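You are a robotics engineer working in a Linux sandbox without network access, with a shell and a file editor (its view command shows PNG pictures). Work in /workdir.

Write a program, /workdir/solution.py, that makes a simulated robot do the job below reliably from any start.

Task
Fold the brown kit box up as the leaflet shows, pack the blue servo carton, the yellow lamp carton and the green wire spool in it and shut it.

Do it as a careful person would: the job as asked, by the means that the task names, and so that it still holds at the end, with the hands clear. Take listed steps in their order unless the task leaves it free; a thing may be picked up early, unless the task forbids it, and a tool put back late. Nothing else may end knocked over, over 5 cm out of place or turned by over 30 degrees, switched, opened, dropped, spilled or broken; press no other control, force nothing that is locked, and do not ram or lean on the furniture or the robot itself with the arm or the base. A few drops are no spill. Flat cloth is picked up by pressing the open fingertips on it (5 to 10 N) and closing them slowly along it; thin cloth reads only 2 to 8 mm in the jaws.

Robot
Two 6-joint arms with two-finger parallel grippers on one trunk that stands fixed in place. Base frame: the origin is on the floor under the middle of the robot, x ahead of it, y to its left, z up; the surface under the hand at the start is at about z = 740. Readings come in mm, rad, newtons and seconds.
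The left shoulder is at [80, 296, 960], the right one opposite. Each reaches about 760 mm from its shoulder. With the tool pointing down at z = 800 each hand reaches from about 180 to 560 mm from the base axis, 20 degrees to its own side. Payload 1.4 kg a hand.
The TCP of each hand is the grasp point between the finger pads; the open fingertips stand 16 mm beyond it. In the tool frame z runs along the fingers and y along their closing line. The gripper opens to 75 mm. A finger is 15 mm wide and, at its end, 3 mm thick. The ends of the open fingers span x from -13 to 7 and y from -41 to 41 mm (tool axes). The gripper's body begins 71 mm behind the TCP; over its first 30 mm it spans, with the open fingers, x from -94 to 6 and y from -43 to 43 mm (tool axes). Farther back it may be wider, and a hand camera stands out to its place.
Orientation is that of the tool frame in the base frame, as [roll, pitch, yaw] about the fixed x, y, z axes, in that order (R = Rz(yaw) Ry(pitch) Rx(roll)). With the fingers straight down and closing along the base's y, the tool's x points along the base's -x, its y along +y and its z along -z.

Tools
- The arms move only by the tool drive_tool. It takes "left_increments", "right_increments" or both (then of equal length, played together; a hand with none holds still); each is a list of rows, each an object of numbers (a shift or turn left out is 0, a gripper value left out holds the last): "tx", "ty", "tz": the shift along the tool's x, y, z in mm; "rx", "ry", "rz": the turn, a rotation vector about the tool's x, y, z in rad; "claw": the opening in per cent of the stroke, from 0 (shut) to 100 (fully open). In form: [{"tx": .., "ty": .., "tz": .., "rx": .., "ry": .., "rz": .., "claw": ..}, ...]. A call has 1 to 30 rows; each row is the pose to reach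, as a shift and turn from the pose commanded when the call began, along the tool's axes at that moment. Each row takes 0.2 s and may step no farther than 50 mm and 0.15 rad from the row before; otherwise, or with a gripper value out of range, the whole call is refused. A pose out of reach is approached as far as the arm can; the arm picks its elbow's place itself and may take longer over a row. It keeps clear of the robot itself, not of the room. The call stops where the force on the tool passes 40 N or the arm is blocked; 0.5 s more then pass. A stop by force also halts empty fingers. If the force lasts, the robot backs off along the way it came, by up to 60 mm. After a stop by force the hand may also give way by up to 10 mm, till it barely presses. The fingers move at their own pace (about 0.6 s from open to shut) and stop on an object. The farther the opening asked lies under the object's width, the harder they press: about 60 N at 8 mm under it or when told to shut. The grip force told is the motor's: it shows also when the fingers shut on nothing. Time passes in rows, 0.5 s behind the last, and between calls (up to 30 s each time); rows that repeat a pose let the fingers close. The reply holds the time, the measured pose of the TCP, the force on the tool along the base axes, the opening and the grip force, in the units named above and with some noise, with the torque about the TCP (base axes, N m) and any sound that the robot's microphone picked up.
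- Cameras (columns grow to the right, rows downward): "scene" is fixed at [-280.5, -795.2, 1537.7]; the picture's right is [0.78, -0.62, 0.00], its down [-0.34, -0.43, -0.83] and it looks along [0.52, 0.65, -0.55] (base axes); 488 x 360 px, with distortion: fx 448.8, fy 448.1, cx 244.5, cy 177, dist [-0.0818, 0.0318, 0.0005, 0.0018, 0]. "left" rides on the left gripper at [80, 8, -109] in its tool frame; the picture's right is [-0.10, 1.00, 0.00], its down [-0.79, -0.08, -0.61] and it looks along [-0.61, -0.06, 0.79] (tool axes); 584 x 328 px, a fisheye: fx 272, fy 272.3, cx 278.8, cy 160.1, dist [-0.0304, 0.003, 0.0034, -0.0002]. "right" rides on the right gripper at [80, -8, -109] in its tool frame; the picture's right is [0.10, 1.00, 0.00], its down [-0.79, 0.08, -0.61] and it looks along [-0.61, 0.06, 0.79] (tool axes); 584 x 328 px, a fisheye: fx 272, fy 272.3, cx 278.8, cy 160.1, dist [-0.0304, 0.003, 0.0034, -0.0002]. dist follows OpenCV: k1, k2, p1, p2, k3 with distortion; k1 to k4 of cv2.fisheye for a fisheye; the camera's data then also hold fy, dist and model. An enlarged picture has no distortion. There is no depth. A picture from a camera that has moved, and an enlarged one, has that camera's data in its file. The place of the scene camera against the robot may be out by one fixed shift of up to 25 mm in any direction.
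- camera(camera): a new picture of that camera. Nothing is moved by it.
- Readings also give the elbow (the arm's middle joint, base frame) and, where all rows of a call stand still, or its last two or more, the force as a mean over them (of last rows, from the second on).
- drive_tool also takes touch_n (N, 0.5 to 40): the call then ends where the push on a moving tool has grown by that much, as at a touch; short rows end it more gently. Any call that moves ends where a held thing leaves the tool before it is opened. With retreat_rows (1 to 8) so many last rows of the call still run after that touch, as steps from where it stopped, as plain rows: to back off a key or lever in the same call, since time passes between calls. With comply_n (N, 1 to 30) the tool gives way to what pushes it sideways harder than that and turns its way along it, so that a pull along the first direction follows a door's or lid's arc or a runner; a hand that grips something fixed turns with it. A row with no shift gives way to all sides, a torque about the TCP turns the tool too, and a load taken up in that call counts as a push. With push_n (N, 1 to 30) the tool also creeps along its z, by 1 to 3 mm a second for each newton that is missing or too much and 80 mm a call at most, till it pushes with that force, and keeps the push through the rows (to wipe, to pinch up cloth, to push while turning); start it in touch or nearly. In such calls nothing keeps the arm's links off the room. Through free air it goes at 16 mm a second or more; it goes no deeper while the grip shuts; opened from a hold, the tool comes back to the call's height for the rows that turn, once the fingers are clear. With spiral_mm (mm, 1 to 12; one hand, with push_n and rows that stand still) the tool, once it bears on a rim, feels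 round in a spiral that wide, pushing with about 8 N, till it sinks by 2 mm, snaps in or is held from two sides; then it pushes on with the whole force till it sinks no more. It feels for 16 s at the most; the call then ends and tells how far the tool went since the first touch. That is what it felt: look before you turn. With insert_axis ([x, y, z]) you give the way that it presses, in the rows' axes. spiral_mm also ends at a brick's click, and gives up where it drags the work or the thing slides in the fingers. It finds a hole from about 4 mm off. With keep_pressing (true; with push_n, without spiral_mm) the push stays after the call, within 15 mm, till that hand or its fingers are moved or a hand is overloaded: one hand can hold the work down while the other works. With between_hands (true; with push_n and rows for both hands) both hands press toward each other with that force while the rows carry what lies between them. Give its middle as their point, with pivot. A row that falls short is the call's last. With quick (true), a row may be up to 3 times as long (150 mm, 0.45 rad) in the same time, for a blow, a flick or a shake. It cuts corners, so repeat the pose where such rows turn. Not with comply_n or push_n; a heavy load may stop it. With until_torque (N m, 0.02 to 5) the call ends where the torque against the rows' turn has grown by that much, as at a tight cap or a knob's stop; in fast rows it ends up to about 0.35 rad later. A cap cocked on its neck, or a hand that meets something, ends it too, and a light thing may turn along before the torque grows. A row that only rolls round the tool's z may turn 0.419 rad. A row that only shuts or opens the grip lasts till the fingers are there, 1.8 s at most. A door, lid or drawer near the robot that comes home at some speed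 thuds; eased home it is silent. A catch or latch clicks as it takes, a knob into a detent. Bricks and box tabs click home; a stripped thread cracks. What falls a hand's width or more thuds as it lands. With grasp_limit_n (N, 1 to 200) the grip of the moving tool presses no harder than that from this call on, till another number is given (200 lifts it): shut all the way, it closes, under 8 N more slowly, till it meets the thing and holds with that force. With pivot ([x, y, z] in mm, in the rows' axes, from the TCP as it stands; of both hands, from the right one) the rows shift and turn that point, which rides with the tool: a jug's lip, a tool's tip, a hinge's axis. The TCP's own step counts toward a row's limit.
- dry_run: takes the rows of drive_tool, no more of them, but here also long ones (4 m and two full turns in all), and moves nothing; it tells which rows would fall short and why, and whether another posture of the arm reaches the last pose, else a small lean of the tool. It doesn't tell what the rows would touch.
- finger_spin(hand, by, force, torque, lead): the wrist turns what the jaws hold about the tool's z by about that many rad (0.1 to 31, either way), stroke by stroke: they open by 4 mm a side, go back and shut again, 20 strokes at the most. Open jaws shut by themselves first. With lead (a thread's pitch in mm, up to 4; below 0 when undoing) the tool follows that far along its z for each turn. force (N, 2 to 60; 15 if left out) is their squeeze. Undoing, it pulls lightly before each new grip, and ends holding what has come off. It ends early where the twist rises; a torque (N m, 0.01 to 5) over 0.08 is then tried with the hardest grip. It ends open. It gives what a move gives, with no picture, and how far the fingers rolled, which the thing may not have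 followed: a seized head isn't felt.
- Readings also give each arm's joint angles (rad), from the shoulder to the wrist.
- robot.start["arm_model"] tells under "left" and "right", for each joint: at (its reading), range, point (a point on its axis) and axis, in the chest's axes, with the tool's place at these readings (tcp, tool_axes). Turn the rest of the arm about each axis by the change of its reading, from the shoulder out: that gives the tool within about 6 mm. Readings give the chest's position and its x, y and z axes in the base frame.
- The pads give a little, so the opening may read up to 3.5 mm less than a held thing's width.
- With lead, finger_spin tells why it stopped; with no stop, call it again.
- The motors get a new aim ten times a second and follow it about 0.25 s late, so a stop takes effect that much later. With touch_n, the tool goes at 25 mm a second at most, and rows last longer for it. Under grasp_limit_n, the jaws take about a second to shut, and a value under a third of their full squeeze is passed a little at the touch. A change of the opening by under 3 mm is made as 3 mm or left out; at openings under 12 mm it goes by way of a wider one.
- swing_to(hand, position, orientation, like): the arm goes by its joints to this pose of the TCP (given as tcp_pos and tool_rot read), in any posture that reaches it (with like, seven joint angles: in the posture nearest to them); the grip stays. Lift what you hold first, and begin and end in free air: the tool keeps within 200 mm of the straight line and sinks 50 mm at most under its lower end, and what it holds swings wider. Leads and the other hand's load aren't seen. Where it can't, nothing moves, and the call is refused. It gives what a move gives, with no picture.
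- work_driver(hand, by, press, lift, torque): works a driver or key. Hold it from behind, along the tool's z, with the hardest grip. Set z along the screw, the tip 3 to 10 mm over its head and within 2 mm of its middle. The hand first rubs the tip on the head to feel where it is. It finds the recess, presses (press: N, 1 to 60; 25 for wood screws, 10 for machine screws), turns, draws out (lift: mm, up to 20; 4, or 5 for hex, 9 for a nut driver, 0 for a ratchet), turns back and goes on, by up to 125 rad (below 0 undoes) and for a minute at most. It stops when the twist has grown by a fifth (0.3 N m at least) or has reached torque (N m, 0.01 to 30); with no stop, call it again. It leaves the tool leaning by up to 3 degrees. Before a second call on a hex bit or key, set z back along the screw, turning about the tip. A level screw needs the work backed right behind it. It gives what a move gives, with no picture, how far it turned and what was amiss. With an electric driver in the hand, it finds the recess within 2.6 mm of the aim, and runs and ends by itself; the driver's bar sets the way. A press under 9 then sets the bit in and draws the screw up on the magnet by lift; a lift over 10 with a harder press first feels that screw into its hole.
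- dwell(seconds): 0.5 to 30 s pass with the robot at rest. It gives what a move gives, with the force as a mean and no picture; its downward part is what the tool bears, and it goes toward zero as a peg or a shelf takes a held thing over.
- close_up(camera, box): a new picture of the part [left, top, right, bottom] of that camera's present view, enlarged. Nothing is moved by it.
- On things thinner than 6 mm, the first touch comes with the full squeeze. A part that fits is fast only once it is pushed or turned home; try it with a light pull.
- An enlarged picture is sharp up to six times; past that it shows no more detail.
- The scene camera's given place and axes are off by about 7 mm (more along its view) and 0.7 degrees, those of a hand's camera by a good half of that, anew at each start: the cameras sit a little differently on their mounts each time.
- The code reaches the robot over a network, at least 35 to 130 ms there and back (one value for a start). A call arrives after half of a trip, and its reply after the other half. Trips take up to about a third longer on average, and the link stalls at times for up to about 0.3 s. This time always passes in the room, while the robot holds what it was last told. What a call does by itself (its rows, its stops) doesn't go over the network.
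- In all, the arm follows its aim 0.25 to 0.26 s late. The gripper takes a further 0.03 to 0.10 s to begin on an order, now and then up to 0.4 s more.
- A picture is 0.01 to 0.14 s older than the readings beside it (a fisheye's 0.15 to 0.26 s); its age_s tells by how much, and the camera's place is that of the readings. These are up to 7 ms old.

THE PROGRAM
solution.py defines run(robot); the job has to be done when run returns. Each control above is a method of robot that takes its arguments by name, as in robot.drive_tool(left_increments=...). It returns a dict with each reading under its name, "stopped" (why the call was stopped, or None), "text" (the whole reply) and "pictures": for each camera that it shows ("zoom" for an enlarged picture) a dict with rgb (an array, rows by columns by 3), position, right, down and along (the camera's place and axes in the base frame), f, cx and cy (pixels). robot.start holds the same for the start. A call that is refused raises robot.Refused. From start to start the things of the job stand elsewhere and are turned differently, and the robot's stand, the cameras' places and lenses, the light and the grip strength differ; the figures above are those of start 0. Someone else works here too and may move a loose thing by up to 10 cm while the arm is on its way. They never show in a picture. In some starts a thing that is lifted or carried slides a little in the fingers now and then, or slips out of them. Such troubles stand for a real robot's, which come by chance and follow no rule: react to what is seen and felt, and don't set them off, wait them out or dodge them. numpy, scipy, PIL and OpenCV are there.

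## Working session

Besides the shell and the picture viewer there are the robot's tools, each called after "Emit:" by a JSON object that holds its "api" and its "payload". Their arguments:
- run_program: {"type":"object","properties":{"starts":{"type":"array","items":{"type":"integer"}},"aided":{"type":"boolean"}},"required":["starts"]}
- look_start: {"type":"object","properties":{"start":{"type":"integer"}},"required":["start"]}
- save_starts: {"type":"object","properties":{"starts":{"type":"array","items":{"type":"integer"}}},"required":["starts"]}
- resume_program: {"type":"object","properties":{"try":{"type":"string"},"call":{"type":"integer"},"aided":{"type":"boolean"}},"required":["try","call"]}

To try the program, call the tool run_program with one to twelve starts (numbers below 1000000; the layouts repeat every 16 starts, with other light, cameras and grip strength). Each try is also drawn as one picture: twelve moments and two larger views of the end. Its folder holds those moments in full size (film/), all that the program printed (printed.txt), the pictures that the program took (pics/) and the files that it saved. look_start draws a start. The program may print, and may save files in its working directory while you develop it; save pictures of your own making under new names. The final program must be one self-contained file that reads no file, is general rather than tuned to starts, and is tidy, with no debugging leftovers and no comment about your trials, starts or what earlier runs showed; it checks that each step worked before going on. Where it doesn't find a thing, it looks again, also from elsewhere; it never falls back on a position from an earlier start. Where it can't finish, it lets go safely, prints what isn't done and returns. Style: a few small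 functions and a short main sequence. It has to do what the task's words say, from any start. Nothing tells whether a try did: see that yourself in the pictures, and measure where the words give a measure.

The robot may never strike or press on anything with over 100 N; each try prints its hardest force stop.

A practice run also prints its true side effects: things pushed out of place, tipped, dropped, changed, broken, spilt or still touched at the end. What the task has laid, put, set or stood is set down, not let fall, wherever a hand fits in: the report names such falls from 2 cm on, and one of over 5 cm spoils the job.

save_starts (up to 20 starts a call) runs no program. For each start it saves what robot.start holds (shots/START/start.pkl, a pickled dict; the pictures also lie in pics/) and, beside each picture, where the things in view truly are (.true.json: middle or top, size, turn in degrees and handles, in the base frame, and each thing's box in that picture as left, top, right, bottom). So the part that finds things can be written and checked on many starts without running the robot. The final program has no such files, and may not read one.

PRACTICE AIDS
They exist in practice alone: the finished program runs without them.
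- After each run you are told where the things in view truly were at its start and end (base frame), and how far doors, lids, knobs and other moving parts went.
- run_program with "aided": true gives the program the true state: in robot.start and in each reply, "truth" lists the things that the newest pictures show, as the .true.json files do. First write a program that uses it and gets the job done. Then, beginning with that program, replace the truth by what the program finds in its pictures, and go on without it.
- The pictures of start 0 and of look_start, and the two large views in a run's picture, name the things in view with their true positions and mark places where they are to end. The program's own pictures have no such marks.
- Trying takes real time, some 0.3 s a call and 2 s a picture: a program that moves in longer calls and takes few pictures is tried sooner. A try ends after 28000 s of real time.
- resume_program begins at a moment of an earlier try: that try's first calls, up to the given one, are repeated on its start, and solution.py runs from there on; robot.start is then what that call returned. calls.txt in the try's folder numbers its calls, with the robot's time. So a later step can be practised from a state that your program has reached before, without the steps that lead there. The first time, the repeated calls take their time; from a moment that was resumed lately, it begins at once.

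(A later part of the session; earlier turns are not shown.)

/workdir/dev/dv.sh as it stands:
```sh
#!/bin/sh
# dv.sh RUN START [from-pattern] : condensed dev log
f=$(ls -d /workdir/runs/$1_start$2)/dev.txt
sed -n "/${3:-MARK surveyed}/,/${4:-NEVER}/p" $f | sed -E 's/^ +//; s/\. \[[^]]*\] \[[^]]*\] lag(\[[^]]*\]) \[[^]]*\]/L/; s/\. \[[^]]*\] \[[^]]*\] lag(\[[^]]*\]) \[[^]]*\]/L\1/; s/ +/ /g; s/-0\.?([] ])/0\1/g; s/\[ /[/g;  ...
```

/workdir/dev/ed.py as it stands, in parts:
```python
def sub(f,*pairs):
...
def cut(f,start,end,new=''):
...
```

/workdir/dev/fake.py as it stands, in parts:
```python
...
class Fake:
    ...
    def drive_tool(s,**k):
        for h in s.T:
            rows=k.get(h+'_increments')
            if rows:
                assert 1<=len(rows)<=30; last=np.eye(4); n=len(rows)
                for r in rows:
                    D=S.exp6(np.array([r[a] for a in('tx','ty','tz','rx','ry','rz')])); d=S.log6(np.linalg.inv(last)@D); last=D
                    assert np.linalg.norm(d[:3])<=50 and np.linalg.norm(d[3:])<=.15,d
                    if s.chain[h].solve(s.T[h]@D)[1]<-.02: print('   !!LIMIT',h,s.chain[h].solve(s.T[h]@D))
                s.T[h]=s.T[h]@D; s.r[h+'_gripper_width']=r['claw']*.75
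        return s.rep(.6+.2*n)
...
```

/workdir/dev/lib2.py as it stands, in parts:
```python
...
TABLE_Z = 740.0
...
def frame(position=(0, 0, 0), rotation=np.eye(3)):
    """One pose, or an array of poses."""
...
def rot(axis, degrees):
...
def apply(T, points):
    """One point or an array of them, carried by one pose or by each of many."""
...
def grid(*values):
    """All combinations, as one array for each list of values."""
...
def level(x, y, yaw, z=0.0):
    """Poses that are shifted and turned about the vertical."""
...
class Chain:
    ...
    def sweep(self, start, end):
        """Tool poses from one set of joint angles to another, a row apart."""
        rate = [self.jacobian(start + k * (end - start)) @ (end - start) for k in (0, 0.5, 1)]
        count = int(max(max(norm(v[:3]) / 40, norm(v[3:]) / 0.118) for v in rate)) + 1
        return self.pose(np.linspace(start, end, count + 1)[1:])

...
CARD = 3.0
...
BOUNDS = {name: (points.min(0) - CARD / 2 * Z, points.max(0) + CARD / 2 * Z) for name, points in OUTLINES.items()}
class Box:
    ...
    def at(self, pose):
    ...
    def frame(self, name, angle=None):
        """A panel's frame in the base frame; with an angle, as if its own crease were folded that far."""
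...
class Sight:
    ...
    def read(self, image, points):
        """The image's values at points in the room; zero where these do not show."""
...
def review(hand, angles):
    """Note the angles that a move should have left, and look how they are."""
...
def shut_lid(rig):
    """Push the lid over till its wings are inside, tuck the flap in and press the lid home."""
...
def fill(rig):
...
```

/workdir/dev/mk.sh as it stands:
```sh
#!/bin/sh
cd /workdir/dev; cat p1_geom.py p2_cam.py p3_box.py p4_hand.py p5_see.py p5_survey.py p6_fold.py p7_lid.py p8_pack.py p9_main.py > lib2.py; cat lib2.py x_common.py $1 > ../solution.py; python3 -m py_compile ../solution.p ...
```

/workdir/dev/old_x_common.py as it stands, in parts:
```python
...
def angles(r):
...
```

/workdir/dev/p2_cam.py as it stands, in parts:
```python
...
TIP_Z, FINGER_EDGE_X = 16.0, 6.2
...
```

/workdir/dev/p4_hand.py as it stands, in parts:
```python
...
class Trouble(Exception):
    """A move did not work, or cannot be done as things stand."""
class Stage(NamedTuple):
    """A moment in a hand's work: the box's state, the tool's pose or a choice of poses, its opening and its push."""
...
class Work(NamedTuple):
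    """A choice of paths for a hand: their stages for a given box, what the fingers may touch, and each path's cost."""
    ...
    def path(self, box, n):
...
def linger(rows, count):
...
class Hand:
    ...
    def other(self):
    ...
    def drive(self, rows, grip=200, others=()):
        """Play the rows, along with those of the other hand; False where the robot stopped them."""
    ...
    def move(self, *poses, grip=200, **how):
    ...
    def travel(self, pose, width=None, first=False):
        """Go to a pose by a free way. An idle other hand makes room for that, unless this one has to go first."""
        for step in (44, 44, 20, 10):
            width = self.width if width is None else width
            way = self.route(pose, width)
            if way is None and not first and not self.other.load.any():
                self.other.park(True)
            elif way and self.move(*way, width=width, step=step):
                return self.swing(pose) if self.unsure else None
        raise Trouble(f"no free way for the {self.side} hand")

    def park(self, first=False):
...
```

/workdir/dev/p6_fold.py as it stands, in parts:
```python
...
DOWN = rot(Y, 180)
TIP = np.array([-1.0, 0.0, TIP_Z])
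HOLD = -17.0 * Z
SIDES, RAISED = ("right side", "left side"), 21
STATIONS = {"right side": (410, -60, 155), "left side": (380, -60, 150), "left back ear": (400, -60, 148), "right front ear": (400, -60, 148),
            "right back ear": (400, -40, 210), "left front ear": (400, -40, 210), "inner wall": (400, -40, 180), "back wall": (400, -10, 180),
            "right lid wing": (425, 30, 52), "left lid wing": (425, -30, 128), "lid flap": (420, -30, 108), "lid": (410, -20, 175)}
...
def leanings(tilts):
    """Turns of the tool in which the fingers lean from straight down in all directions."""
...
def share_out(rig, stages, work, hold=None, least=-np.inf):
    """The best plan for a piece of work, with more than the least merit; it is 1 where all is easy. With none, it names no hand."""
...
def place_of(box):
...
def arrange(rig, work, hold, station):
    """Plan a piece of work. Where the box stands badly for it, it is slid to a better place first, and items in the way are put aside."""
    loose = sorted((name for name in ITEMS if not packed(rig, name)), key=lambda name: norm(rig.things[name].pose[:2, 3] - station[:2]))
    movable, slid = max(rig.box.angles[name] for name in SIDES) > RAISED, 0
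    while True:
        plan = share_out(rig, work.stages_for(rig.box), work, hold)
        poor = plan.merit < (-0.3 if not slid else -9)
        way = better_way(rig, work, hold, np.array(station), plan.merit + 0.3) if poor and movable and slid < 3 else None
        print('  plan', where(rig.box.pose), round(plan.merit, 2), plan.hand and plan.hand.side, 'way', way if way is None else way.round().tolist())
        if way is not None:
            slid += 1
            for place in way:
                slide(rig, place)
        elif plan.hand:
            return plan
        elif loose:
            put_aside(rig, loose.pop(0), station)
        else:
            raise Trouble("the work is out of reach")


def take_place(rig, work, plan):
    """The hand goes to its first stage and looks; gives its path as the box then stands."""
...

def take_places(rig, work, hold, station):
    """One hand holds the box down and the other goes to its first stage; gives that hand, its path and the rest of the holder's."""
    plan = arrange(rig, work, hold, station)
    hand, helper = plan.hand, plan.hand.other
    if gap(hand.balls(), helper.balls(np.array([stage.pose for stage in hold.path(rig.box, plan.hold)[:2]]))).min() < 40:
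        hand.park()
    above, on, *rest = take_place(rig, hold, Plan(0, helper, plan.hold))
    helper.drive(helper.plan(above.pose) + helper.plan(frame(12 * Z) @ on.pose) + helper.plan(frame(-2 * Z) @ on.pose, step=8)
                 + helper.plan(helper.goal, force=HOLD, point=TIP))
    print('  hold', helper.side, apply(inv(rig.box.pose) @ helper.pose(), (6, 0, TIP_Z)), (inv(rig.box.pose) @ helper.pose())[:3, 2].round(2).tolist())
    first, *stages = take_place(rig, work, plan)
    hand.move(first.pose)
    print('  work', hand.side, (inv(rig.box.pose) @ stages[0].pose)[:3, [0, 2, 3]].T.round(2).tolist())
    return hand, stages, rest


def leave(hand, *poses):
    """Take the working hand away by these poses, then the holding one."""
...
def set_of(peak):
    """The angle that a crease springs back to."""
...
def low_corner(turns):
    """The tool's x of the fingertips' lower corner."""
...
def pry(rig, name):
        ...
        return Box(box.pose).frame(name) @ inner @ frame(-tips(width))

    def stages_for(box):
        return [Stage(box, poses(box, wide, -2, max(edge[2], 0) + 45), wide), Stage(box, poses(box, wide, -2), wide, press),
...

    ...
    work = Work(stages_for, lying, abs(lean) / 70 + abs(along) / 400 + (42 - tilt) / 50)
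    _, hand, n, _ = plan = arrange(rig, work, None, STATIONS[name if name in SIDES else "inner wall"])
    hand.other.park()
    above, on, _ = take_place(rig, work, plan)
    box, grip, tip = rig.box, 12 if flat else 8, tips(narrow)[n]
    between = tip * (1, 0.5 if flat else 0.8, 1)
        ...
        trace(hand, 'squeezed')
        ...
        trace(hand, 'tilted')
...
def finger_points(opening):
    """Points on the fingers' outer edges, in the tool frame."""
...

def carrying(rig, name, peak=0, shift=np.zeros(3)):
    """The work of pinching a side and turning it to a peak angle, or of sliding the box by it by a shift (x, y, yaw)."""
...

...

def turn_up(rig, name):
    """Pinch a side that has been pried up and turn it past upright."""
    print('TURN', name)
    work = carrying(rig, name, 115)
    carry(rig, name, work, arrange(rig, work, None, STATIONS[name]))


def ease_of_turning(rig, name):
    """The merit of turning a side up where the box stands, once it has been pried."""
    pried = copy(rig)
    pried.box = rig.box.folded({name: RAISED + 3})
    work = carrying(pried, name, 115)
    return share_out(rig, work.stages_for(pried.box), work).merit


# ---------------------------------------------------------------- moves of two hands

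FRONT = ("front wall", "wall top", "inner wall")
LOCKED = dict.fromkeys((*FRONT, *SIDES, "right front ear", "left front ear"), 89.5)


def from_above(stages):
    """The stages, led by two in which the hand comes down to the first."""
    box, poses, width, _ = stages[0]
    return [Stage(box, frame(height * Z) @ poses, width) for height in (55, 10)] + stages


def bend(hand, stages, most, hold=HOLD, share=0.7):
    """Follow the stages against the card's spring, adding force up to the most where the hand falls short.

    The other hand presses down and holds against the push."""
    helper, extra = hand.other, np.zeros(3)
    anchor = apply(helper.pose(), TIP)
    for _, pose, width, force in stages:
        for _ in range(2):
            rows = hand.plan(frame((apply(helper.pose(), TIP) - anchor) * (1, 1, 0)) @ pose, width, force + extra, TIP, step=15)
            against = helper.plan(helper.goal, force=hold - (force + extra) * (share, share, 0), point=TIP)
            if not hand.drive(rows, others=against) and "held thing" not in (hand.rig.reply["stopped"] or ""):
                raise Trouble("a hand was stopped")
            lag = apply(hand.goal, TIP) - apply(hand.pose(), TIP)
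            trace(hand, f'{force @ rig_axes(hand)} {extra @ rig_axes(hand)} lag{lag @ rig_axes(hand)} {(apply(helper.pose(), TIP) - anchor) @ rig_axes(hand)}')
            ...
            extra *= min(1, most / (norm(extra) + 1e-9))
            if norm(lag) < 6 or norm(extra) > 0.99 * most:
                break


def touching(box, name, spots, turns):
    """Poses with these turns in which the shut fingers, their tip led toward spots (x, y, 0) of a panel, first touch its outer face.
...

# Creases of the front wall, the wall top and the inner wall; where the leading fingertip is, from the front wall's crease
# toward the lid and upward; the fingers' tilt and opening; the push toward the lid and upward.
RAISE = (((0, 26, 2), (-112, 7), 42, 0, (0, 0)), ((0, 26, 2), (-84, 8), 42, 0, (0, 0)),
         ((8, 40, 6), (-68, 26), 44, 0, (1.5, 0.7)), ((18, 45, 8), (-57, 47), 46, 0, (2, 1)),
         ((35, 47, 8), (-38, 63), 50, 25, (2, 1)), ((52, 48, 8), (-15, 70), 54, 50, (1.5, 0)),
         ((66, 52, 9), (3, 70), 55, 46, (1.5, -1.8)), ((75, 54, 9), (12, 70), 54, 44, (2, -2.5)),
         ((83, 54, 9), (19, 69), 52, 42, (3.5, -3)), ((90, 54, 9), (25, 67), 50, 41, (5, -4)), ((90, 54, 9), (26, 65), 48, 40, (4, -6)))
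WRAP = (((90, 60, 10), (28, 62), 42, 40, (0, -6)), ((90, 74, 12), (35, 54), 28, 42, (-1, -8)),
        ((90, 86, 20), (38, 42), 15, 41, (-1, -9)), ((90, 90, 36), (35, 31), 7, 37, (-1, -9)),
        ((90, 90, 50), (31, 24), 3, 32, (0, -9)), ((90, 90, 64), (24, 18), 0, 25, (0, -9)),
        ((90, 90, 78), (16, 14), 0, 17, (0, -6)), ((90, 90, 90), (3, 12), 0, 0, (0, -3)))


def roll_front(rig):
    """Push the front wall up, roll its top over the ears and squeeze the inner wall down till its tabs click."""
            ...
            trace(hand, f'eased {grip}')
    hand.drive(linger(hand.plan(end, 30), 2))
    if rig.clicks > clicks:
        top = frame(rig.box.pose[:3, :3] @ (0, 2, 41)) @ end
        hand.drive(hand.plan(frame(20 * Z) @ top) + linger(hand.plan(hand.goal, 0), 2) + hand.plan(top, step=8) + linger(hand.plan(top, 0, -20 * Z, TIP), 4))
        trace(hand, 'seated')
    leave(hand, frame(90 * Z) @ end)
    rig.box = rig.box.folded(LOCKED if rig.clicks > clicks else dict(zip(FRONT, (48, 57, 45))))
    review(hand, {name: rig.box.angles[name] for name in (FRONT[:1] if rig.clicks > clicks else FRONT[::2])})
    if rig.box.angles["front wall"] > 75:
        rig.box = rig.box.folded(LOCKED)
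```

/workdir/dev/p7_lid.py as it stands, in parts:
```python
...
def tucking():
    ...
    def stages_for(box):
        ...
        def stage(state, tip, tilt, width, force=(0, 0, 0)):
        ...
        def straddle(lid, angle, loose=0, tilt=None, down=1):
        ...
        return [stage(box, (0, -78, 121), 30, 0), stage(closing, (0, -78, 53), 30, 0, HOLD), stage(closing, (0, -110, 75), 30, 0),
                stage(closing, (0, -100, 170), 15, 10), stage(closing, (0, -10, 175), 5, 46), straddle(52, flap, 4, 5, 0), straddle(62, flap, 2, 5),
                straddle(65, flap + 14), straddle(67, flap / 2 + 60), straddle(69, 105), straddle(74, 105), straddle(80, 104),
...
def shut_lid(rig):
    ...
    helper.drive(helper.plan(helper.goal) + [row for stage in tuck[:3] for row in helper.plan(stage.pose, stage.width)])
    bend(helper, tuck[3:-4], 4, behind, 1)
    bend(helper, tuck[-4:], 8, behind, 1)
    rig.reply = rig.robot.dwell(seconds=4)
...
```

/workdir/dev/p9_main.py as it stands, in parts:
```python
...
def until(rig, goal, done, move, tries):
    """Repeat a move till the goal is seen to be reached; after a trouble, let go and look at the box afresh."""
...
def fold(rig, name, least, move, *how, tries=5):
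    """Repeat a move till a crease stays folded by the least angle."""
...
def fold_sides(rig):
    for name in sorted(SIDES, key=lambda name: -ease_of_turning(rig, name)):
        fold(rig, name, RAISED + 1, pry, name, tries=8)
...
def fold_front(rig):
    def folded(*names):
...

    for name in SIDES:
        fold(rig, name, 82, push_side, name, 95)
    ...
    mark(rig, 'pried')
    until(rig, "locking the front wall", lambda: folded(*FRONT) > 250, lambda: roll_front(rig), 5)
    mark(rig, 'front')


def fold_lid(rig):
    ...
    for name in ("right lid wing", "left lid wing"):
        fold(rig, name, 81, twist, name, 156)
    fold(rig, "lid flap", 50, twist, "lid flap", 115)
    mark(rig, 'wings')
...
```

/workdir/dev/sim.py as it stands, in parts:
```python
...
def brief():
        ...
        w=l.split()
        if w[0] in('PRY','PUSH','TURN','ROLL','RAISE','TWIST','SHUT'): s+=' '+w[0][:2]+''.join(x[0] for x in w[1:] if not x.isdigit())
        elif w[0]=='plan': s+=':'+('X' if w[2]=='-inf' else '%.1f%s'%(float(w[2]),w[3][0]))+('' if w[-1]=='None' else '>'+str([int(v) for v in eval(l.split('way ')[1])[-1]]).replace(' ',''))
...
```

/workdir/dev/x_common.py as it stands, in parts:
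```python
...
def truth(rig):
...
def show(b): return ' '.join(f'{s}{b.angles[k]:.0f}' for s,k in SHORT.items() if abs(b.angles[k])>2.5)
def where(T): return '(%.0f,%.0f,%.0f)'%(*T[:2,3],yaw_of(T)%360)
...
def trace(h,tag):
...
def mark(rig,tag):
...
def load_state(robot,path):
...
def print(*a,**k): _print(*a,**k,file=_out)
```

```bash
cd /workdir/runs; for d in 059_start0 059_start2 059_start3 059_start10 058_start2 058_start10 058_start3 058_start6; do echo -n "$d: "; sed -n '/PRY inner wall/,/MARK pried/p' $d/dev.txt | grep tilted | sed 's/ *\. tilted//' | tr '\n' ';'; echo -n " ROLL: ";  sed -n '/^ROLL/,/squeezed/p' $d/dev.txt | grep lag | sed -E 's/.*\] +//; s/(rfe|lfe|rs|ls|rbe|lbe)[0-9]+ ?//g; s/stopped.*://; s/w[0-9]+ //; s/fw//; s/ +wt/,/; s/ +iw/,/; s/ //g' | head -26 | tr '\n' ' '; echo;  echo -n " LID: ";  sed -n '/^RAISE/,/held/p' $d/dev.txt | grep lag | sed -E 's/.*\] +//; s/(rfe|lfe|rs|ls|rbe|lbe|fw|wt|iw)[0-9]+ ?//g; s/ //g' | head -18 | tr '\n' ' '; echo; done; cd ../dev;  ./dv.sh 059 2 "MARK surveyed" "MARK packed" | grep -E '^(MARK|TROUBLE|PRY|TURN|PUSH|ROLL|RAISE|TWIST|SLIDE|TRANS|SAYS.*(click|force|block))' | sed -E 's/ ;.*//' | cut -c1-100 | tr '\n' '|'
```

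```text
059_start0:  w48  wt11; w49  wt42 iw9 ls88 lfe92; w44  wt53 iw13 lfe86; ROLL:   wt28 t44,7 t44,7 39,47,8 58,47,8 74,49,8 81,50,9 91,47,8 91,55,9 91,59,10 90,63,11 91,71,16 91,83,14 91,86,16 91,89,17 90,97,47 89,97,47 88,97,52 89,93,67 89,77,92 
 LID:    l3lf35 l10lf36 l34 l38 bw13l43 bw12l44 bw28l28 bw53l28 bw53l27 bw70l27 bw70l27 bw89l24 
059_start2:  w52  wt14; w47  wt49 iw12; ROLL:    t39,9 t40,9 38,42,10 58,43,10 73,45,10 83,45,10 91,44,10 91,51,11 91,58,13 91,59,13 91,77,16 91,78,16 91,78,22 91,98,29 91,98,42 90,98,43 90,98,51 90,98,51 90,97,61 90,83,80 90,83,81 wt70ibw0l-0 wt70ibw0l-0 
 LID:    lf41 l9lf44 l45 l52 bw8l49 bw8l49 bw8l48 bw25l41 bw55l38 bw55l35 bw70l35 bw70l35 bw89l21 
059_start3:  w48  wt32 iw13 rs86 rfe84; w47  wt46 iw14; w44  wt49 iw16; ROLL:    t42,10 t44,10 39,46,10 54,49,12 68,52,13 76,54,14 86,50,13 91,49,12 91,54,14 91,56,15 91,56,41 91,57,42 88,62,84 88,62,83 88,59,89 88,57,96 89,58,105 90,58,115 wt32i wt32i wt32i wt32i wt32i 
 LID: 
059_start10:  w41  wt10; w54  wt43 iw13 rfe89; w47  wt44 iw11; w43  wt60 iw10; ROLL:    t44,6 t44,6 t47,6 29,55,8 33,74,12 33,74,12 27,89,11 26,92,10 22,101,8 21,105,7 17,113,6 10,126,6 8,132,6 ,149,7 8,154,8 9,155,8 11,156,8 12,158,9 12,92 t91,2 t91,2 t91,2 t91,2 
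 LID: 
058_start2:  ROLL: 
 LID: 
058_start10:  w56  wt40 iw13; w54  wt59 iw14; ROLL:    t42,6 t42,6 37,47,7 58,48,7 72,49,8 80,50,8 89,47,8 91,50,8 92,53,9 90,56,10 89,97,15 89,98,15 89,98,17 90,98,17 90,98,33 90,98,33 90,98,43 90,97,54 90,94,65 90,93,66 wt57i wt57i wt57i 
 LID:    l2lf41 bw10l9lf46 bw10l43 bw10l53 bw10l48 bw6l50 bw7l48 bw16l44 bw19l62 bw18l78 bw17l110 bw16l110 bw15l122 bw4l67lf37 bw4l67lf37 
058_start3:  w40  wt1 rbe1 ls92 lfe93; w15  wt14 rbe1 lfe79; w51  wt54 iw11 rbe1 lfe75; w47  wt68 iw13 rbe1 lfe71; ROLL: wt32 wt32 wt32 t46,6 t49,5 31,56,7 34,76,11 33,87,12 30,90,12 23,102,11 ,130,10 ,132,10 ,136,10 ,143,10 3,155,9 13,158,10 18,157,13 20,156,16 20,156,20 6,156,18 wt155i wt155i wt155i wt155i wt155i wt155i 
 LID: 
058_start6:  ROLL: 
 LID: 
MARK surveyed 85.3 (410,-103,197) |PRY right side|PRY right side|PRY right side|TURN right side|TROUBLE the box cannot be slid|TURN right side|TROUBLE the box cannot be slid|TURN right side|PUSH right side 147|PRY left side|PRY left side|PRY left side|PRY left side|TURN left side|SLIDE [11. 46. -56.] right side left 0.88|PUSH left side 147|SLIDE [-8. 7. -5.] right side right 0.94|MARK sides 468.4 (358,-65,137) wt-3 lf3 rs85 rfe-7 rbe-8 ls86 lfe-14 lbe-13|PUSH left back ear|PUSH right front ear|PUSH right back ear|SLIDE [9. -1. 61.] right side left 0.91|PUSH left front ear|MARK ears 683.1 (363,-71,198) wt-3 rs70 rfe96 rbe96 ls74 lfe94 lbe86|PUSH right side 95|SLIDE [45. -11. -39.] right side left 0.9|PUSH left side 95|PRY inner wall|PRY inner wall|MARK pried 823.0 (401,-93,161) wt22 iw3 rs83 rfe93 rbe96 ls86 lfe94 lbe86|ROLL|TROUBLE the box cannot be made out|ROLL|SLIDE [3. 54. 19.] right side right 0.93|SAYS 1014.4 heard: click, click|MARK front 1042.0 (399,-41,178) fw90 wt90 iw90 bw3 l-3 rs90 rfe90 rbe94 ls90 lfe90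 lbe85|PRY lid flap|PRY lid flap|RAISE LID|MARK raised 1144.4 (397,-21,178) fw89 wt87 iw59 bw40 l28 lf37 rs89 rfe90 rbe94 ls89 lfe90 lbe85|TWIST right lid wing 156|SLIDE [16. 10. -69.] left side right 0.76|SLIDE [6. 5. -35.] right side left 0.92|SLIDE [6. 8. -35.] left side right 0.91|TWIST left lid wing 156|SLIDE [-1. -15. 44.] left side right 0.93|SLIDE [-3. -20. 44.] left side right 0.94|TWIST lid flap 115|SLIDE [-5. 6. -20.] right side left 0.87|MARK wings 1514.5 (423,-36,108) fw88 wt103 iw-15 bw40 l22 lf59 rs91 rfe101 rbe94 rlw86 ls91 lfe89 lb|SLIDE [-13. 16. 67.] right side right 0.55|TRANSFER blue servo carton -0.73 left ([0.25, 0.02, -0.97], '(442,-52,113)')|TRANSFER yellow lamp carton -0.13 left ([0.54, 0.0, -0.84], '(373,-40,127)')|TRANSFER yellow lamp carton 0.07 left ([0.42, -0.03, -0.91], '(371,-45,132)')|TRANSFER yellow lamp carton -0.1 left ([0.41, -0.01, -0.91], '(367,-45,126)')|TRANSFER green wire spool -inf left False|TRANSFER green wire spool 0.88 left ([-0.01, -0.01, -1.0], '(430,187,130)')|TRANSFER green wire spool -inf left False|TRANSFER green wire spool 0.86 left ([0.01, -0.02, -1.0], '(413,188,206)')|TRANSFER green wire spool -inf left False|TRANSFER green wire spool 0.94 left ([0.01, 0.01, -1.0], '(434,348,215)')|TRANSFER green wire spool -inf left False|TRANSFER green wire spool 0.92 left ([0.0, -0.01, -1.0], '(434,366,156)')|TRANSFER green wire spool -inf left False|TRANSFER green wire spool 0.96 left ([0.0, 0.02, -1.0], '(437,266,174)')|TRANSFER green wire spool -inf left False|TRANSFER green wire spool 0.94 left ([0.0, 0.0, -1.0], '(442,306,204)')|TRANSFER green wire spool -0.41 left ([-0.02, -0.1, -0.99], '(407,-1,84)')|MARK packed 1759.2 (412,-21,174) fw89 wt103 iw-15 bw38 l24 lf59 rs89 rfe101 rbe92 rlw86 ls92 lfe89 l|
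```

```bash
cd /workdir/runs; tail -n 22 055_start2/printed.txt | cut -c1-220; cd ../dev; ./dv.sh 059 2 "MARK wings" "MARK packed" | grep -E "^(TRANS|item|SAYS)" | cut -c1-260 | head -16
```

```text
   [-0.  -3.1 -3.9] [-0.4  1.   0.4] lag[-1.4  1.3 -0.1] [ 0.6  2.6 -0.3] w39  bw90 l46
   [-0.  -2.6 -4.9] [-0.5  1.3  0.6] lag[-1.2 -0.3 -2. ] [ 0.7  2.5 -0.5] w39  bw90 l50
MARK lowered 1281.3
   off [1.4 0.  2.1] w46  bw90 l51
   [0. 0. 0.] [0. 0. 0.] lag[0.1 0.5 0.6] [ 0.3 -1.3 -1.5] w46  bw91 l55
   [ 0.  0. -1.] [0.  0.  0.1] lag[-0.2  0.2  0.2] [-1.  1. -5.] w43  bw90 l61
   [ 0.   1.9 -1.9] [0.  0.  0.1] lag[-3.5 -0.1  4. ] [-1.  -0.7 -6.4] w40  bw90 l66 lf74
   [ 0.   4.1 -2.8] [-0.  -0.2  0.7] lag[-3.8 -2.4  3.9] [ 0.5 -3.8 -6. ] w34  bw90 l69 lf89
   [ 0.   6.3 -3.4] [-0.  -0.7  1.5] lag[-2.3 -5.4  0.3] [ 0.5 -5.7 -5.7] w30  bw90 l70 lf102
   [ 0.   6.5 -2.9] [ 0.1 -1.7  2. ] lag[-2.3 -7.5 -4.3] [ 0.5 -5.6 -6.1] w30  bw90 l73 lf101 rlw88
   [ 0.   6.5 -2.9] [-0.  -2.5  1.9] lag[-2.5 -6.  -3.3] [ 0.3 -4.9 -7.5] w30  bw89 l75 lf95 rlw88
   [ 0.   6.4 -2.3] [-0.2 -3.2  1.8] lag[-1.7 -5.7 -4.8] [ 0.2 -3.7 -8.4] w30  bw88 l79 lf93 rlw88
   [ 0.  0. -3.] [-0.3 -3.7  1.5] lag[-3.6 24.7  9.9] [ -0.6   5.4 -13.2] w40  bw87 l88 lf90 rbe89 rlw88 llw88
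   [ 0.  0. -3.] [-0.3 -1.7  1.8] lag[-6.3 26.1 11.7] [  0.6   4.8 -13.1] w40  bw87 l88 lf90 rbe89 rlw88 llw88
   [ 0.  0. -5.] [-0.4  0.4  2.2] lag[-4.7 18.2  9.5] [  1.3   4.1 -12.9] w46  bw87 l91 lf88 rbe89 rlw88 llw88
   [ 0.  0. -5.] [-0.2  1.5  3.3] lag[-5.6 -0.7  9. ] [  3.3  -0.2 -12.1] w46  bw87 l94 lf86 rbe90 rlw88 llw88
   [  0.   0. -10.] [-0.1  0.9  3.9] lag[-6.3 -4.7  8.1] [  3.4   1.7 -15.5] w46  bw88 l94 lf85 rbe90 rlw88 llw88
   pressed w46  bw88 l95 lf85 rbe90 rlw88 llw88
   rear off w46  bw88 l95 lf85 rbe90 rlw88 llw88
{'fw': 89, 'wt': 88, 'iw': 91, 'bw': 88, 'l': 95, 'lf': 85, 'rs': 90, 'rfe': 90, 'rbe': 90, 'rlw': 88, 'ls': 89, 'lfe': 90, 'lbe': 90, 'llw': 88}
{'fw': 89, 'wt': 88, 'iw': 91, 'bw': 88, 'l': 95, 'lf': 85, 'rs': 90, 'rfe': 90, 'rbe': 90, 'rlw': 88, 'ls': 89, 'lfe': 90, 'lbe': 90, 'llw': 88}
MARK end 1322.7
TRANSFER blue servo carton -0.73 left ([0.25, 0.02, -0.97], '(442,-52,113)')
item blue servo carton 1 (395,200,82) 0.7 ;. grasped ([397.0, 198.0, 751.0], -97.0, 0) w41 wt84 iw95 rs92 rfe90 llw87 ;. set ([393.0, 199.0, 751.0], -100.0, 0) w41 wt84 iw95 rs92 rfe90 llw87
item blue servo carton 1 (442,-54,293) 0.6
TRANSFER yellow lamp carton -0.13 left ([0.54, 0.0, -0.84], '(373,-40,127)')
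item yellow lamp carton 1 (580,178,330) 0.4
TRANSFER yellow lamp carton 0.07 left ([0.42, -0.03, -0.91], '(371,-45,132)')
item yellow lamp carton 1 (580,178,331) 0.4
TRANSFER yellow lamp carton -0.1 left ([0.41, -0.01, -0.91], '(367,-45,126)')
item yellow lamp carton 1 (578,180,330) 0.6 ;. grasped ([583.0, 174.0, 750.0], 151.0, 0) w35 wt84 iw95 rs92 rfe90 llw87 ;. set ([582.0, 175.0, 750.0], 151.0, 0) w35 wt84 iw95 rs92 rfe90 llw87
item yellow lamp carton 1 (371,-52,305) 0.7
TRANSFER green wire spool -inf left False
TRANSFER green wire spool 0.88 left ([-0.01, -0.01, -1.0], '(430,187,130)')
item green wire spool 1 (483,280,1) 0.4 ;. grasped ([484.0, 276.0, 751.0], 77.0, 0) w45 wt84 iw95 rs92 rfe90 llw87 ;. set ([484.0, 275.0, 751.0], 77.0, 0) w45 wt84 iw95 rs92 rfe90 llw87
item green wire spool 1 (428,184,281) 0.5
TRANSFER green wire spool -inf left False
TRANSFER green wire spool 0.86 left ([0.01, -0.02, -1.0], '(413,188,206)')
```

```bash
cd /workdir/dev; cp p6_fold.py old_p6_060.py; cp p7_lid.py old_p7_060.py; cp p9_main.py old_p9_060.py; cat ed.py; grep -n "FINGER_" p2_cam.py | head; cat > /tmp/e.py <<'E'
import sys; sys.path.insert(0,'/workdir/dev')
from ed import *
sub('p4_hand.py',('for step in (44, 44, 20, 10):','for step in (41, 41, 20, 10):'),('max(norm(v[:3]) / 40,','max(norm(v[:3]) / 38,') if False else ('for step in (41, 41, 20, 10):','for step in (41, 41, 20, 10):'))
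cut('p6_fold.py','def carrying(rig, name','# ---------------------------------------------------------------- moves of two hands','''def turn_up(rig, name):
    """Pinch a side that has been pried up and turn it past upright."""
    print('TURN', name)
    (low, high), random, rest, count, peak = BOUNDS[name], rig.random, rig.box.angles[name], 4000, 115
    tips = random.uniform((8, low[1] + 10, 0), (high[0] - 10, high[1] - 10, 0), (count, 3))
    lean, hold = random.uniform((-60, rest), (60, min(rest + 48, 90)), (count, 2)).T
    grips = frame(tips, rot(Z, lean) @ rot(Y, -90) @ rot(Z, random.choice((90, 270), count))) @ frame(-TIP)
    short = np.radians(hold - rest)
    around = frame(np.c_[high[0] * (np.cos(short) - 1), 0 * short, np.minimum(10 - high[0] * np.sin(short), 0)]) @ grips
    keep = apply(rig.box.frame(name, hold) @ around, finger_points(44))[..., 2].min(1) > TABLE_Z + 0.5
    hold, grips, around = hold[keep], grips[keep], around[keep]

    def stages_for(box):
        first, end, off = box.frame(name, hold), box.folded({name: set_of(peak)}), frame(65 * X)
        return [Stage(box, first @ off @ around, 44), Stage(box, first @ around, 44),
                *(Stage(box.folded({name: angle.mean()}), box.frame(name, angle) @ grips, CARD) for angle in np.linspace(hold, peak, 4)),
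                *(Stage(end, end.frame(name) @ back @ grips, width) for back, width in ((np.eye(4), CARD), (off, 30)))]

    cost = abs(lean) / 150 + tips[:, 0] / 200 + (tips[:, 0] - 29).clip(0) / 10
    work = Work(stages_for, [name, "table"], cost[keep] + (hold - rest) / 100)
    hand, (above, beside, *held, away) = take_over(rig, work, arrange(rig, work, None, STATIONS[name]))
    hand.move(above.pose, beside.pose)
    hand.drive(linger(hand.plan(beside.pose, 20), 1) + linger(hand.plan(held[0].pose, 0, step=12), 3))
    trace(hand, f'pinched {name} {apply(inv(truth(rig).frame(name)) @ held[0].pose, TIP)} {(inv(rig.box.pose) @ held[0].pose)[:3, 2].round(2).tolist()}')
    if not hand.move(*(stage.pose for stage in held), force=-3 * Z):
        raise Trouble("the side slipped")
    hand.drive(linger(hand.plan(hand.goal, 30), 2) + hand.plan(away.pose))
    review(hand, {name: set_of(peak)})


def dragging(rig, shift):
    """The work of pressing the open fingertips on the base and dragging the box by a shift (x, y, yaw)."""
    x, y, yaw, tilt = rig.random.uniform((-45, -40, 0, -28), (45, 40, 360, 28), (1500, 4)).T
    turns = rot(Z, yaw) @ rot(Y, tilt) @ DOWN
    presses = frame(np.c_[x, y, 0 * x + CARD], turns) @ frame(-np.c_[low_corner(turns), 0 * x, 0 * x + TIP_Z])
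    pull = np.r_[5 * shift[:2] / max(norm(shift[:2]), 0.6 * abs(shift[2]), 1), -12]

    def stages_for(box):
        states = [box.at(level(*(place_of(box) + share * shift), TABLE_Z)) for share in np.linspace(0, 1, 5)]
        steps = [(box, 70, 0 * Z), (box, 1, -12 * Z), *((state, 1, pull) for state in states[1:]), (states[-1], 70, 0 * Z)]
        return [Stage(state, state.pose @ frame(height * Z) @ presses, 70, force) for state, height, force in steps]

    return Work(stages_for, ["base", "table"], abs(tilt) / 60 + np.hypot(x, y - 20) / 200)


def slide(rig, place):
    """Drag the box to a place, in as many goes as that needs."""
    for _ in range(6):
        way = place - place_of(rig.box)
        if norm(way / (1, 1, 0.5)) < 14:
            return
        for share in (1, 0.5, 0.25):
            work = dragging(rig, share * way)
            plan = share_out(rig, work.stages_for(rig.box), work)
            if plan.merit > 0.2:
                break
        if not plan.hand:
            raise Trouble("the box cannot be slid")
        print('SLIDE', (share * way).round(), plan.hand.side, round(plan.merit, 2))
        hand, (above, on, *along, away) = take_over(rig, work, plan)
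        hand.move(above.pose, frame(10 * Z) @ on.pose)
        rows = hand.plan(frame(-2 * Z) @ on.pose, step=8) + hand.plan(hand.goal, force=on.force)
        hand.drive(rows + [row for stage in along for row in hand.plan(frame(-2 * Z) @ stage.pose, force=stage.force, step=12)])
        trace(hand, f'dragged {where(away.box.pose)} {(inv(rig.box.pose) @ on.pose)[:3, 1:].T.round(2).tolist()}')
        hand.move(hand.goal, away.pose)
        rig.box = away.box
        review(hand, {})


''')
sub('p6_fold.py',
('''    movable, slid = max(rig.box.angles[name] for name in SIDES) > RAISED, 0
''','''    slid = 0
'''),('if poor and movable and slid < 3','if poor and slid < 3'),
('''def take_places(rig, work, hold, station):''','''def take_over(rig, work, plan):
    """One hand works alone; gives that hand and its path."""
    plan.hand.other.park()
    return plan.hand, take_place(rig, work, plan)


def take_places(rig, work, hold, station):'''),
('''    hand.other.park()
    above, on, _ = take_place(rig, work, plan)
''','''    hand, (above, on, _) = take_over(rig, work, plan)
'''),
('''    _, hand, n, _ = plan = arrange(rig, work, None, STATIONS[name if name in SIDES else "inner wall"])
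''','''    plan = arrange(rig, work, None, STATIONS[name if name in SIDES else "inner wall"])
'''),
('box, grip, tip = rig.box, 12 if flat else 8, tips(narrow)[n]','box, n, grip = rig.box, plan.path, 12 if flat else 8\n    tip = tips(narrow)[n]'),
('''def bend(hand, stages, most, hold=HOLD, share=0.7):''','''def bend(hand, stages, most, hold=HOLD, share=0.7, slack=np.inf):'''),
('''            if norm(lag) < 6 or norm(extra) > 0.99 * most:
                break
''','''            if norm(lag) < 6 or norm(extra) > 0.99 * most:
                break
        if norm(lag) > slack:
            raise Trouble("the card does not give way")
'''))
cut('p6_fold.py','RAISE = (','def roll_front','''RAISE = (((0, 26, 2), (-112, 7), 42, 0, (0, 0)), ((0, 26, 2), (-84, 8), 42, 0, (0, 0)),
         ((8, 40, 6), (-68, 26), 44, 0, (1.5, 0.7)), ((18, 45, 8), (-58, 48), 48, 20, (2, 1)),
         ((35, 47, 8), (-39, 64), 52, 58, (2, 1)), ((57, 48, 8), (-9, 72), 56, 67, (1.5, 0)),
         ((68, 52, 9), (5, 72), 56, 54, (2, -1)), ((77, 54, 9), (13, 70), 54, 45, (3, -2)),
         ((84, 54, 9), (17, 66), 52, 36, (4.5, -2.5)), ((90, 54, 9), (18, 62), 50, 28, (5.5, -4)))
WRAP = (((90, 75, 8), (15, 53), 45, 23, (3, -10)), ((90, 88, 8), (15, 50), 40, 22, (2, -15)),
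        ((90, 90, 22), (22, 45), 22, 26, (0, -13)), ((90, 90, 38), (26, 36), 10, 28, (-1, -11)),
        ((90, 90, 52), (26, 27), 3, 27, (0, -10)), ((90, 90, 65), (22, 20), 0, 23, (0, -9)),
        ((90, 90, 78), (16, 14), 0, 17, (0, -6)), ((90, 90, 90), (3, 12), 0, 0, (0, -3)))


''')
s=open('p6_fold.py').read(); i=s.index('    hand.drive(linger(hand.plan(end, 30), 2))')
s=s[:i]+'''    hand.drive(linger(hand.plan(end, 30), 2))
    leave(hand, frame(90 * Z) @ end)
    loose, rig.box = rig.box, rig.box.folded(LOCKED)
    review(hand, {"front wall": 88})
    if rig.box.angles["front wall"] > 75:
        rig.box = rig.box.folded(LOCKED)
    else:
        rig.box = loose.at(rig.box.pose)
        review(hand, dict(zip(FRONT, (50, 50, 50))))


def seat_front(rig):
    """Press on the wall top, so that the tabs go all the way home."""
    print('SEAT')
    turns = leanings((0, 10))
    spots = np.c_[rig.random.uniform(-30, 30, len(turns)), np.tile((-77.5, 51), (len(turns), 1))]

    def stages_for(box):
        return from_above([Stage(box, box.pose @ frame(spots, turns) @ frame(-TIP), 0, -20 * Z)])

    work = Work(stages_for, FRONT, 3 * (1 + turns[:, 2, 2]) + abs(turns[:, 1, 1]))
    hand, (above, near, on) = take_over(rig, work, arrange(rig, work, None, STATIONS["inner wall"]))
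    hand.move(above.pose, near.pose)
    hand.drive(hand.plan(on.pose, step=8) + linger(hand.plan(frame(-2 * Z) @ on.pose, force=on.force, point=TIP), 5))
    trace(hand, 'seated')
    hand.move(on.pose, above.pose)
    review(hand, {"front wall": 89})
'''
open('p6_fold.py','w').write(s)
sub('p6_fold.py',('''# Creases of the front wall, the wall top''','''def squeeze(rig, name):
    """Straddle a wing's crease and squeeze the wing flat on the lid, so that it stays turned in past square."""
    print('SQUEEZE', name)
    along, lean, side = grid(np.linspace(-28, 28, 5), np.arange(-72, 73, 6), (90, 270))
    turns = rot(Z, lean) @ rot(Y, 90) @ rot(Z, side)
    depth = (finger_points(0) - TIP) @ turns[:, 0].T
    deepest = np.einsum("nij,nj->ni", turns, finger_points(0)[depth.argmax(0)] * (1, 0, 1))

    def stages_for(box):
        rest, stages = box.angles[name], []
        for angle, back, loose in ((rest, 60, 14), (rest, 2, 14), *((a, 0, 0) for a in np.linspace(rest + 6, 172, 5))):
            half = np.radians(90 - angle / 2)
            spots = np.c_[0 * along + 28 * np.cos(half) - back, along, 0 * along]
            poses = box.frame(name, 90 + angle / 2) @ frame(spots - deepest, turns)
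            stages.append(Stage(box.folded({name: angle}), poses, 56 * np.sin(half) + loose))
        return stages

    work = Work(stages_for, [name, "lid"], abs(lean) / 120 + abs(along) / 150 + (finger_points(0)[depth.argmax(0), 2] < 10))
    hand, stages = take_over(rig, work, arrange(rig, work, None, STATIONS["lid"]))
    print('  work', hand.side, (inv(rig.box.frame(name)) @ stages[1].pose)[:3, [0, 2, 3]].T.round(2).tolist())
    for _, pose, width, _ in stages:
        hand.drive(linger(hand.plan(pose, width, step=15), 1))
        trace(hand, '')
    hand.drive(linger(hand.plan(hand.goal, 0), 25), 30)
    trace(hand, 'held')
    hand.drive([row for stage in stages[-2::-1] for row in hand.plan(stage.pose, stage.width + 6)])
    review(hand, {"lid": rig.box.angles["lid"], name: 96})


# Creases of the front wall, the wall top'''))
sub('p7_lid.py',('stage(closing, (0, -100, 170), 15, 10), stage(closing, (0, -10, 175), 5, 46), straddle(52, flap, 4, 5, 0), straddle(62, flap, 2, 5),',
 'stage(closing, (0, -100, 170), 15, 10), stage(closing, (0, -10, 175), 5, 46), straddle(52, flap, 4, 5, 0), straddle(62, flap, 2, 5),'),
 ('    bend(helper, tuck[3:-4], 4, behind, 1)\n    bend(helper, tuck[-4:], 8, behind, 1)','    bend(helper, tuck[3:-4], 4, behind, 1, 16)\n    bend(helper, tuck[-4:], 8, behind, 1)'))
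sub('p9_main.py',('for name in sorted(SIDES, key=lambda name: -ease_of_turning(rig, name)):','for name in SIDES:'),
('''    until(rig, "locking the front wall", lambda: folded(*FRONT) > 250, lambda: roll_front(rig), 5)
''','''    until(rig, "locking the front wall", lambda: folded(*FRONT) > 250, lambda: roll_front(rig), 5)
    seat_front(rig)
'''),
('''        fold(rig, name, 81, twist, name, 156)
    fold(rig, "lid flap", 50, twist, "lid flap", 115)''','''        fold(rig, name, 78, twist, name, 154)
        fold(rig, name, 92, squeeze, name)
    fold(rig, "lid flap", 45, twist, "lid flap", 108)'''))
E
python3 /tmp/e.py; ./mk.sh x24.py; sed -i "s/('PRY','PUSH','TURN','ROLL','RAISE','TWIST','SHUT')/('PRY','PUSH','TURN','ROLL','RAISE','TWIST','SHUT','SEAT','SQUEEZE')/" sim.py; sed -i "s/print('   !!LIMIT',h,s.chain\[h\].solve(s.T\[h\]@D))/s.limits=getattr(s,'limits',0)+1/" fake.py;  export OMP_NUM_THREADS=1; (timeout 400 python3 sim.py 5 > o1.txt 2>&1 &) ; timeout 400 python3 sim.py 0 > o2.txt 2>&1; sleep 20; cat o1.txt o2.txt
```

```text
def sub(f,*pairs):
    s=open(f).read()
    for a,b in pairs:
        assert a in s,(f,a)
        s=s.replace(a,b)
    open(f,'w').write(s)
def cut(f,start,end,new=''):
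    s=open(f).read(); i=s.index(start); j=s.index(end,i) if end else len(s)
    open(f,'w').write(s[:i]+new+s[j:])
73:TIP_Z, FINGER_EDGE_X = 16.0, 6.2
74:FINGER_SLOPE = ((-35, -25, -15, -5, 5, 14), (-45.0, -37.85, -31.35, -24.95, -18.2, -9.8))
75:FINGER_THICKNESS = ((-45, -32, -20, -9, -2, 5, 14), (20.3, 14.9, 9.8, 6.0, 4.9, 3.65, 2.05))
82:        x, next_x = np.interp([z, z - 1], *FINGER_SLOPE)
85:        y, next_y = np.interp([z, z - 1], *FINGER_THICKNESS)
86:        rows.append([(FINGER_EDGE_X, half + y, z), (0, next_y - y, -1), Y])
87:    rows += [[(FINGER_EDGE_X - 0.4, half + y, TIP_Z - 0.4), Y, X + Z] for y in (1.0, 1.2, 1.4, 1.6)]
5  PRrs:0.9r PRrs:0.9r PRrs:0.9r TUrs:X>[387,-48,167]~:0.2r PUrs:0.3l PRls:0.8r PRls:0.8r PRls:0.8r TUls:X>[345,-58,145]~:-0.2r PUls:0.6r PUlbe:-0.1r PUrfe:0.9l PUrbe:X>[336,-235,188]~:0.4r PUlfe:0.1l PUrs:-1.4r>[372,-86,161]~:0.4l PUls:0.5r PRiw:0.7l PRiw:0.7l PRiw:0.7l RO:0.2l SE:0.9l PRlf:0.9r PRlf:0.9r PRlf:0.9r RAL:X>[383,2,172]~:0.5r TWrlw:X>[421,19,60]~:-0.4l SQrlw:X Tg0.55:X Tb-inf !TROUBLE the blue servo carton is out of reach! SQrlw:X Tb-inf !TROUBLE the blue servo carton is out of reach! SQrlw:X Tb-inf !TROUBLE the blue servo carton is out of reach! SQrlw:X Tb-inf !TROUBLE the blue servo carton is out of reach! !FAIL folding the right lid wing (the blue servo carton is out of reach! MARK end t638 cpu85
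0  PRrs:0.7r PRrs:0.7r PRrs:0.7r TUrs:0.1r PUrs:0.7l PRls:0.6r PRls:0.6r PRls:0.6r TUls:X>[379,-59,149]~:-0.3r PUls:0.3r PUlbe:0.4r PUrfe:1.0l PUrbe:X>[377,-66,197]~:0.6r PUlfe:0.7l PUrs:0.1r PUls:-0.2l PRiw:0.9r PRiw:0.9r PRiw:0.9r RO:X>[400,-40,180]~:0.1l SE:1.0l PRlf:1.0r PRlf:1.0r PRlf:1.0r RAL:0.5r TWrlw:X>[425,30,52]~:-0.4l SQrlw:0.1l TWllw:X>[425,-30,128]~:0.3r SQllw:0.1r TWlf:0.1l:X>[410,-20,175]~:0.8r Tb-0.66 Ty-0.03 Tg-1.29 SH:0.8r MARK end t854 cpu164
```

```bash
cd /workdir/dev; python3 - <<'E'
from ed import *
sub('p6_fold.py',('hand, stages = take_over(rig, work, arrange(rig, work, None, STATIONS["lid"]))','hand, stages = take_over(rig, work, arrange(rig, work, None, STATIONS[name]))'))
E
cat > x25.py <<'E'
def main(robot):
    t=robot.start['clock']
    path={762:'059_start10/pried.pkl',707:'059_start3/pried.pkl',1106:'059_start0/wings.pkl'}[int(t)]
    rig=load_state(robot,path)
    if 'pried' in path:
        roll_front(rig); print('after roll',show(truth(rig)))
        if rig.box.angles['front wall']>75: seat_front(rig)
    else:
        for name in ("left lid wing","right lid wing"): fold(rig,name,92,squeeze,name,tries=2)
        mark(rig,'squeezed'); fill(rig); shut_lid(rig)
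    print('DONE',show(truth(rig)))
E
./mk.sh x25.py
```

```text
(no output)
```

Emit:
{"api": "resume_program", "payload": {"try": "059_start10", "call": 391, "aided": true}}

```text
start 10: the program ran to its end; ended at 875 s after 58 calls; force stops 0; side effects: none; picture: runs/060_start10/film.png
truly, at the start (base frame, mm): brown kit box middle [427.0, -77.0, 741.0], turned 147.0 degrees; blue servo carton middle [511.0, 313.0, 751.0], turned -129.0 degrees; brown kit box inside top [426.0, -79.0, 743.0], turned 147.0 degrees; yellow lamp carton middle [604.0, 153.0, 750.0], turned 167.0 degrees; green wire spool middle [429.0, 167.0, 751.0], turned 92.0 degrees; brown kit box right back ear middle [273.0, -102.0, 741.0], turned to 0.0 degrees (shut 90.0, open 0.0); brown kit box right side middle [330.0, -14.0, 741.0], turned to 0.0 degrees (shut 90.0, open 0.0); brown kit box back wall middle [369.0, -166.0, 741.0], turned to -0.0 degrees (shut 90.0, open 0.0); brown kit box right lid wing middle [224.0, -194.0, 741.0], turned to 0.0 degrees (shut 90.0, open 0.0); brown kit box lid middle [314.0, -250.0, 741.0], turned to 0.0 degrees (shut 90.0, open 0.0); brown kit box right front ear middle [389.0, 76.0, 741.0], turned to -0.0 degrees (shut 90.0, open 0.0); brown kit box front wall middle [485.0, 11.0, 741.0], turned to -0.0 degrees (shut 90.0, open 0.0); brown kit box left back ear middle [466.0, -229.0, 741.0], turned to 0.0 degrees (shut 90.0, open 0.0); brown kit box left side middle [523.0, -141.0, 741.0], turned to 0.0 degrees (shut 90.0, open 0.0); brown kit box wall top middle [500.0, 34.0, 741.0], turned to -0.0 degrees (shut 90.0, open 0.0); brown kit box left lid wing middle [400.0, -310.0, 741.0], turned to 0.0 degrees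 (shut 90.0, open 0.0)
truly, at the end (base frame, mm): brown kit box middle [362.0, -189.0, 742.0], turned 161.0 degrees; blue servo carton middle [511.0, 313.0, 751.0], turned -129.0 degrees; brown kit box inside top [362.0, -191.0, 743.0], turned 161.0 degrees; yellow lamp carton middle [604.0, 153.0, 750.0], turned 167.0 degrees; green wire spool middle [429.0, 167.0, 751.0], turned 92.0 degrees; brown kit box right back ear middle [274.0, -240.0, 768.0], turned to 93.8 degrees (shut 90.0, open 0.0); brown kit box right side middle [274.0, -159.0, 766.0], turned to 84.5 degrees (shut 90.0, open 0.0); brown kit box left back ear middle [400.0, -284.0, 768.0], turned to 91.6 degrees (shut 90.0, open 0.0); brown kit box back wall middle [328.0, -289.0, 742.0], turned to -0.0 degrees (shut 90.0, open 0.0); brown kit box left side middle [451.0, -220.0, 766.0], turned to 84.8 degrees (shut 90.0, open 0.0); brown kit box right front ear middle [326.0, -96.0, 768.0], turned to 93.7 degrees (shut 90.0, open 0.0); brown kit box left front ear middle [448.0, -138.0, 768.0], turned to 93.4 degrees (shut 90.0, open 0.0); brown kit box front wall middle [397.0, -89.0, 744.0], turned to 7.0 degrees (shut 90.0, open 0.0); brown kit box inner wall middle [409.0, -54.0, 774.0], turned to 20.8 degrees (shut 90.0, open 0.0); brown kit box wall top middle [405.0, -65.0, 750.0], turned to 39.5 degrees (shut 90.0, open 0.0); brown kit box lid middle [295.0, -384.0, 741.0], turned to 0.0 degrees (shut 90.0, open 0.0)
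truly, parts that move: brown kit box right back ear turns from 90 (shut) to 0 (open) degrees: 0 at the start, -27.9 to 163.3 on the way, 93.8 at the end; brown kit box right side turns from 90 (shut) to 0 (open) degrees: 0 at the start, 0 to 146.6 on the way, 84.5 at the end; brown kit box back wall turns from 90 (shut) to 0 (open) degrees: -0 at the start, -0.7 to 0.5 on the way, -0 at the end; brown kit box right lid wing turns from 90 (shut) to 0 (open) degrees: 0 at the start, 0 to 0 on the way, 0 at the end; brown kit box lid turns from 90 (shut) to 0 (open) degrees: 0 at the start, -0.5 to 0.1 on the way, 0 at the end; brown kit box right front ear turns from 90 (shut) to 0 (open) degrees: -0 at the start, -27.9 to 160.2 on the way, 93.7 at the end; brown kit box front wall turns from 90 (shut) to 0 (open) degrees: -0 at the start, -0.1 to 39.9 on the way, 7 at the end; brown kit box left back ear turns from 90 (shut) to 0 (open) degrees: 0 at the start, -28.7 to 157.5 on the way, 91.6 at the end
```

```bash
cd /workdir/dev; ls ../runs | tail -2; ./dv.sh 060 10 "ROLL" | grep -v "SAYS.*held" | sed 's/stopped in row . (left hand)://' | cut -c1-400 | tr '\n' '|'
```

```text
059_start3
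060_start10
|ROLL|plan (374,-146,164) -0.04 left|see0 r t773 165/5 (374,-147,164) T (377,-147,164)  ;hold right [18. 46.7 4.] [0.08, -0.15, -0.99]|see1 l t780 116/24 (373,-148,163) T (377,-147,164) | amiss l ;work left [[0.98, 0.14, -0.15], [-0.21, 0.65, -0.73], [-2.54, -207.04, 27.55]]|L |L |L |L fw5 wt44 iw6|L w20 fw15 wt49 iw7|L w58 fw28 wt56 iw8|L w58 fw28 wt57 iw9|L w67 fw31 wt82 iw12|L w54 fw31 wt89 iw9|L w54 fw32 wt87 iw9|L w53 fw34 wt82 iw14|L w53 fw35 wt81 iw14|L w53 fw39 wt78 iw14|L w53 fw40 wt78 iw15|L w46 fw13 wt38 iw102 rfe84|L w46 fw14 wt40 iw104 rfe84|L w46 fw15 wt55 iw106 rfe88|L w46 fw27 wt54 iw106 rfe96|L w46 fw33 wt55 iw106 rfe108 lfe108|L w46 fw33 wt56 iw106 rfe108 lfe108|L w46 fw33 wt57 iw106 rfe107 lfe107 ;. squeezed w45 fw30 wt58 iw108 rfe98 lfe98|see2 l t833 125/102 (364,-158,164) fw72 lf-7 rs85 T (354,-204,164) fw7 wt45 iw26 lf0 rfe94 ls85 lfe93 | amiss l rbe lbe llw|see3 l t840 237/69 (350,-204,164) fw3 wt36 iw139 rs81 rfe84 rbe103 T (354,-204,164) fw7 wt45 iw26 rs84 rfe94 rbe94 | amiss l|see4 l t858 188/54 (349,-206,164) fw7 wt24 iw46 rfe87 T (354,-204,164) wt45 iw26 rfe94 rbe94 | amiss l|see5 r t873 164/19 (360,-190,161) wt21 iw37 rfe90 rbe99 T (362,-189,161) wt40 iw21 rbe94 |after roll fw7 wt40 iw21 rs84 rfe94 rbe94 ls85 lfe93 lbe92|DONE fw7 wt40 iw21 rs84 rfe94 rbe94 ls85 lfe93 lbe92|MARK end 875.3 (360,-190,161) fw9 wt21 iw37 rs83 rfe90 rbe99 ls85 lfe92 lbe93|
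```

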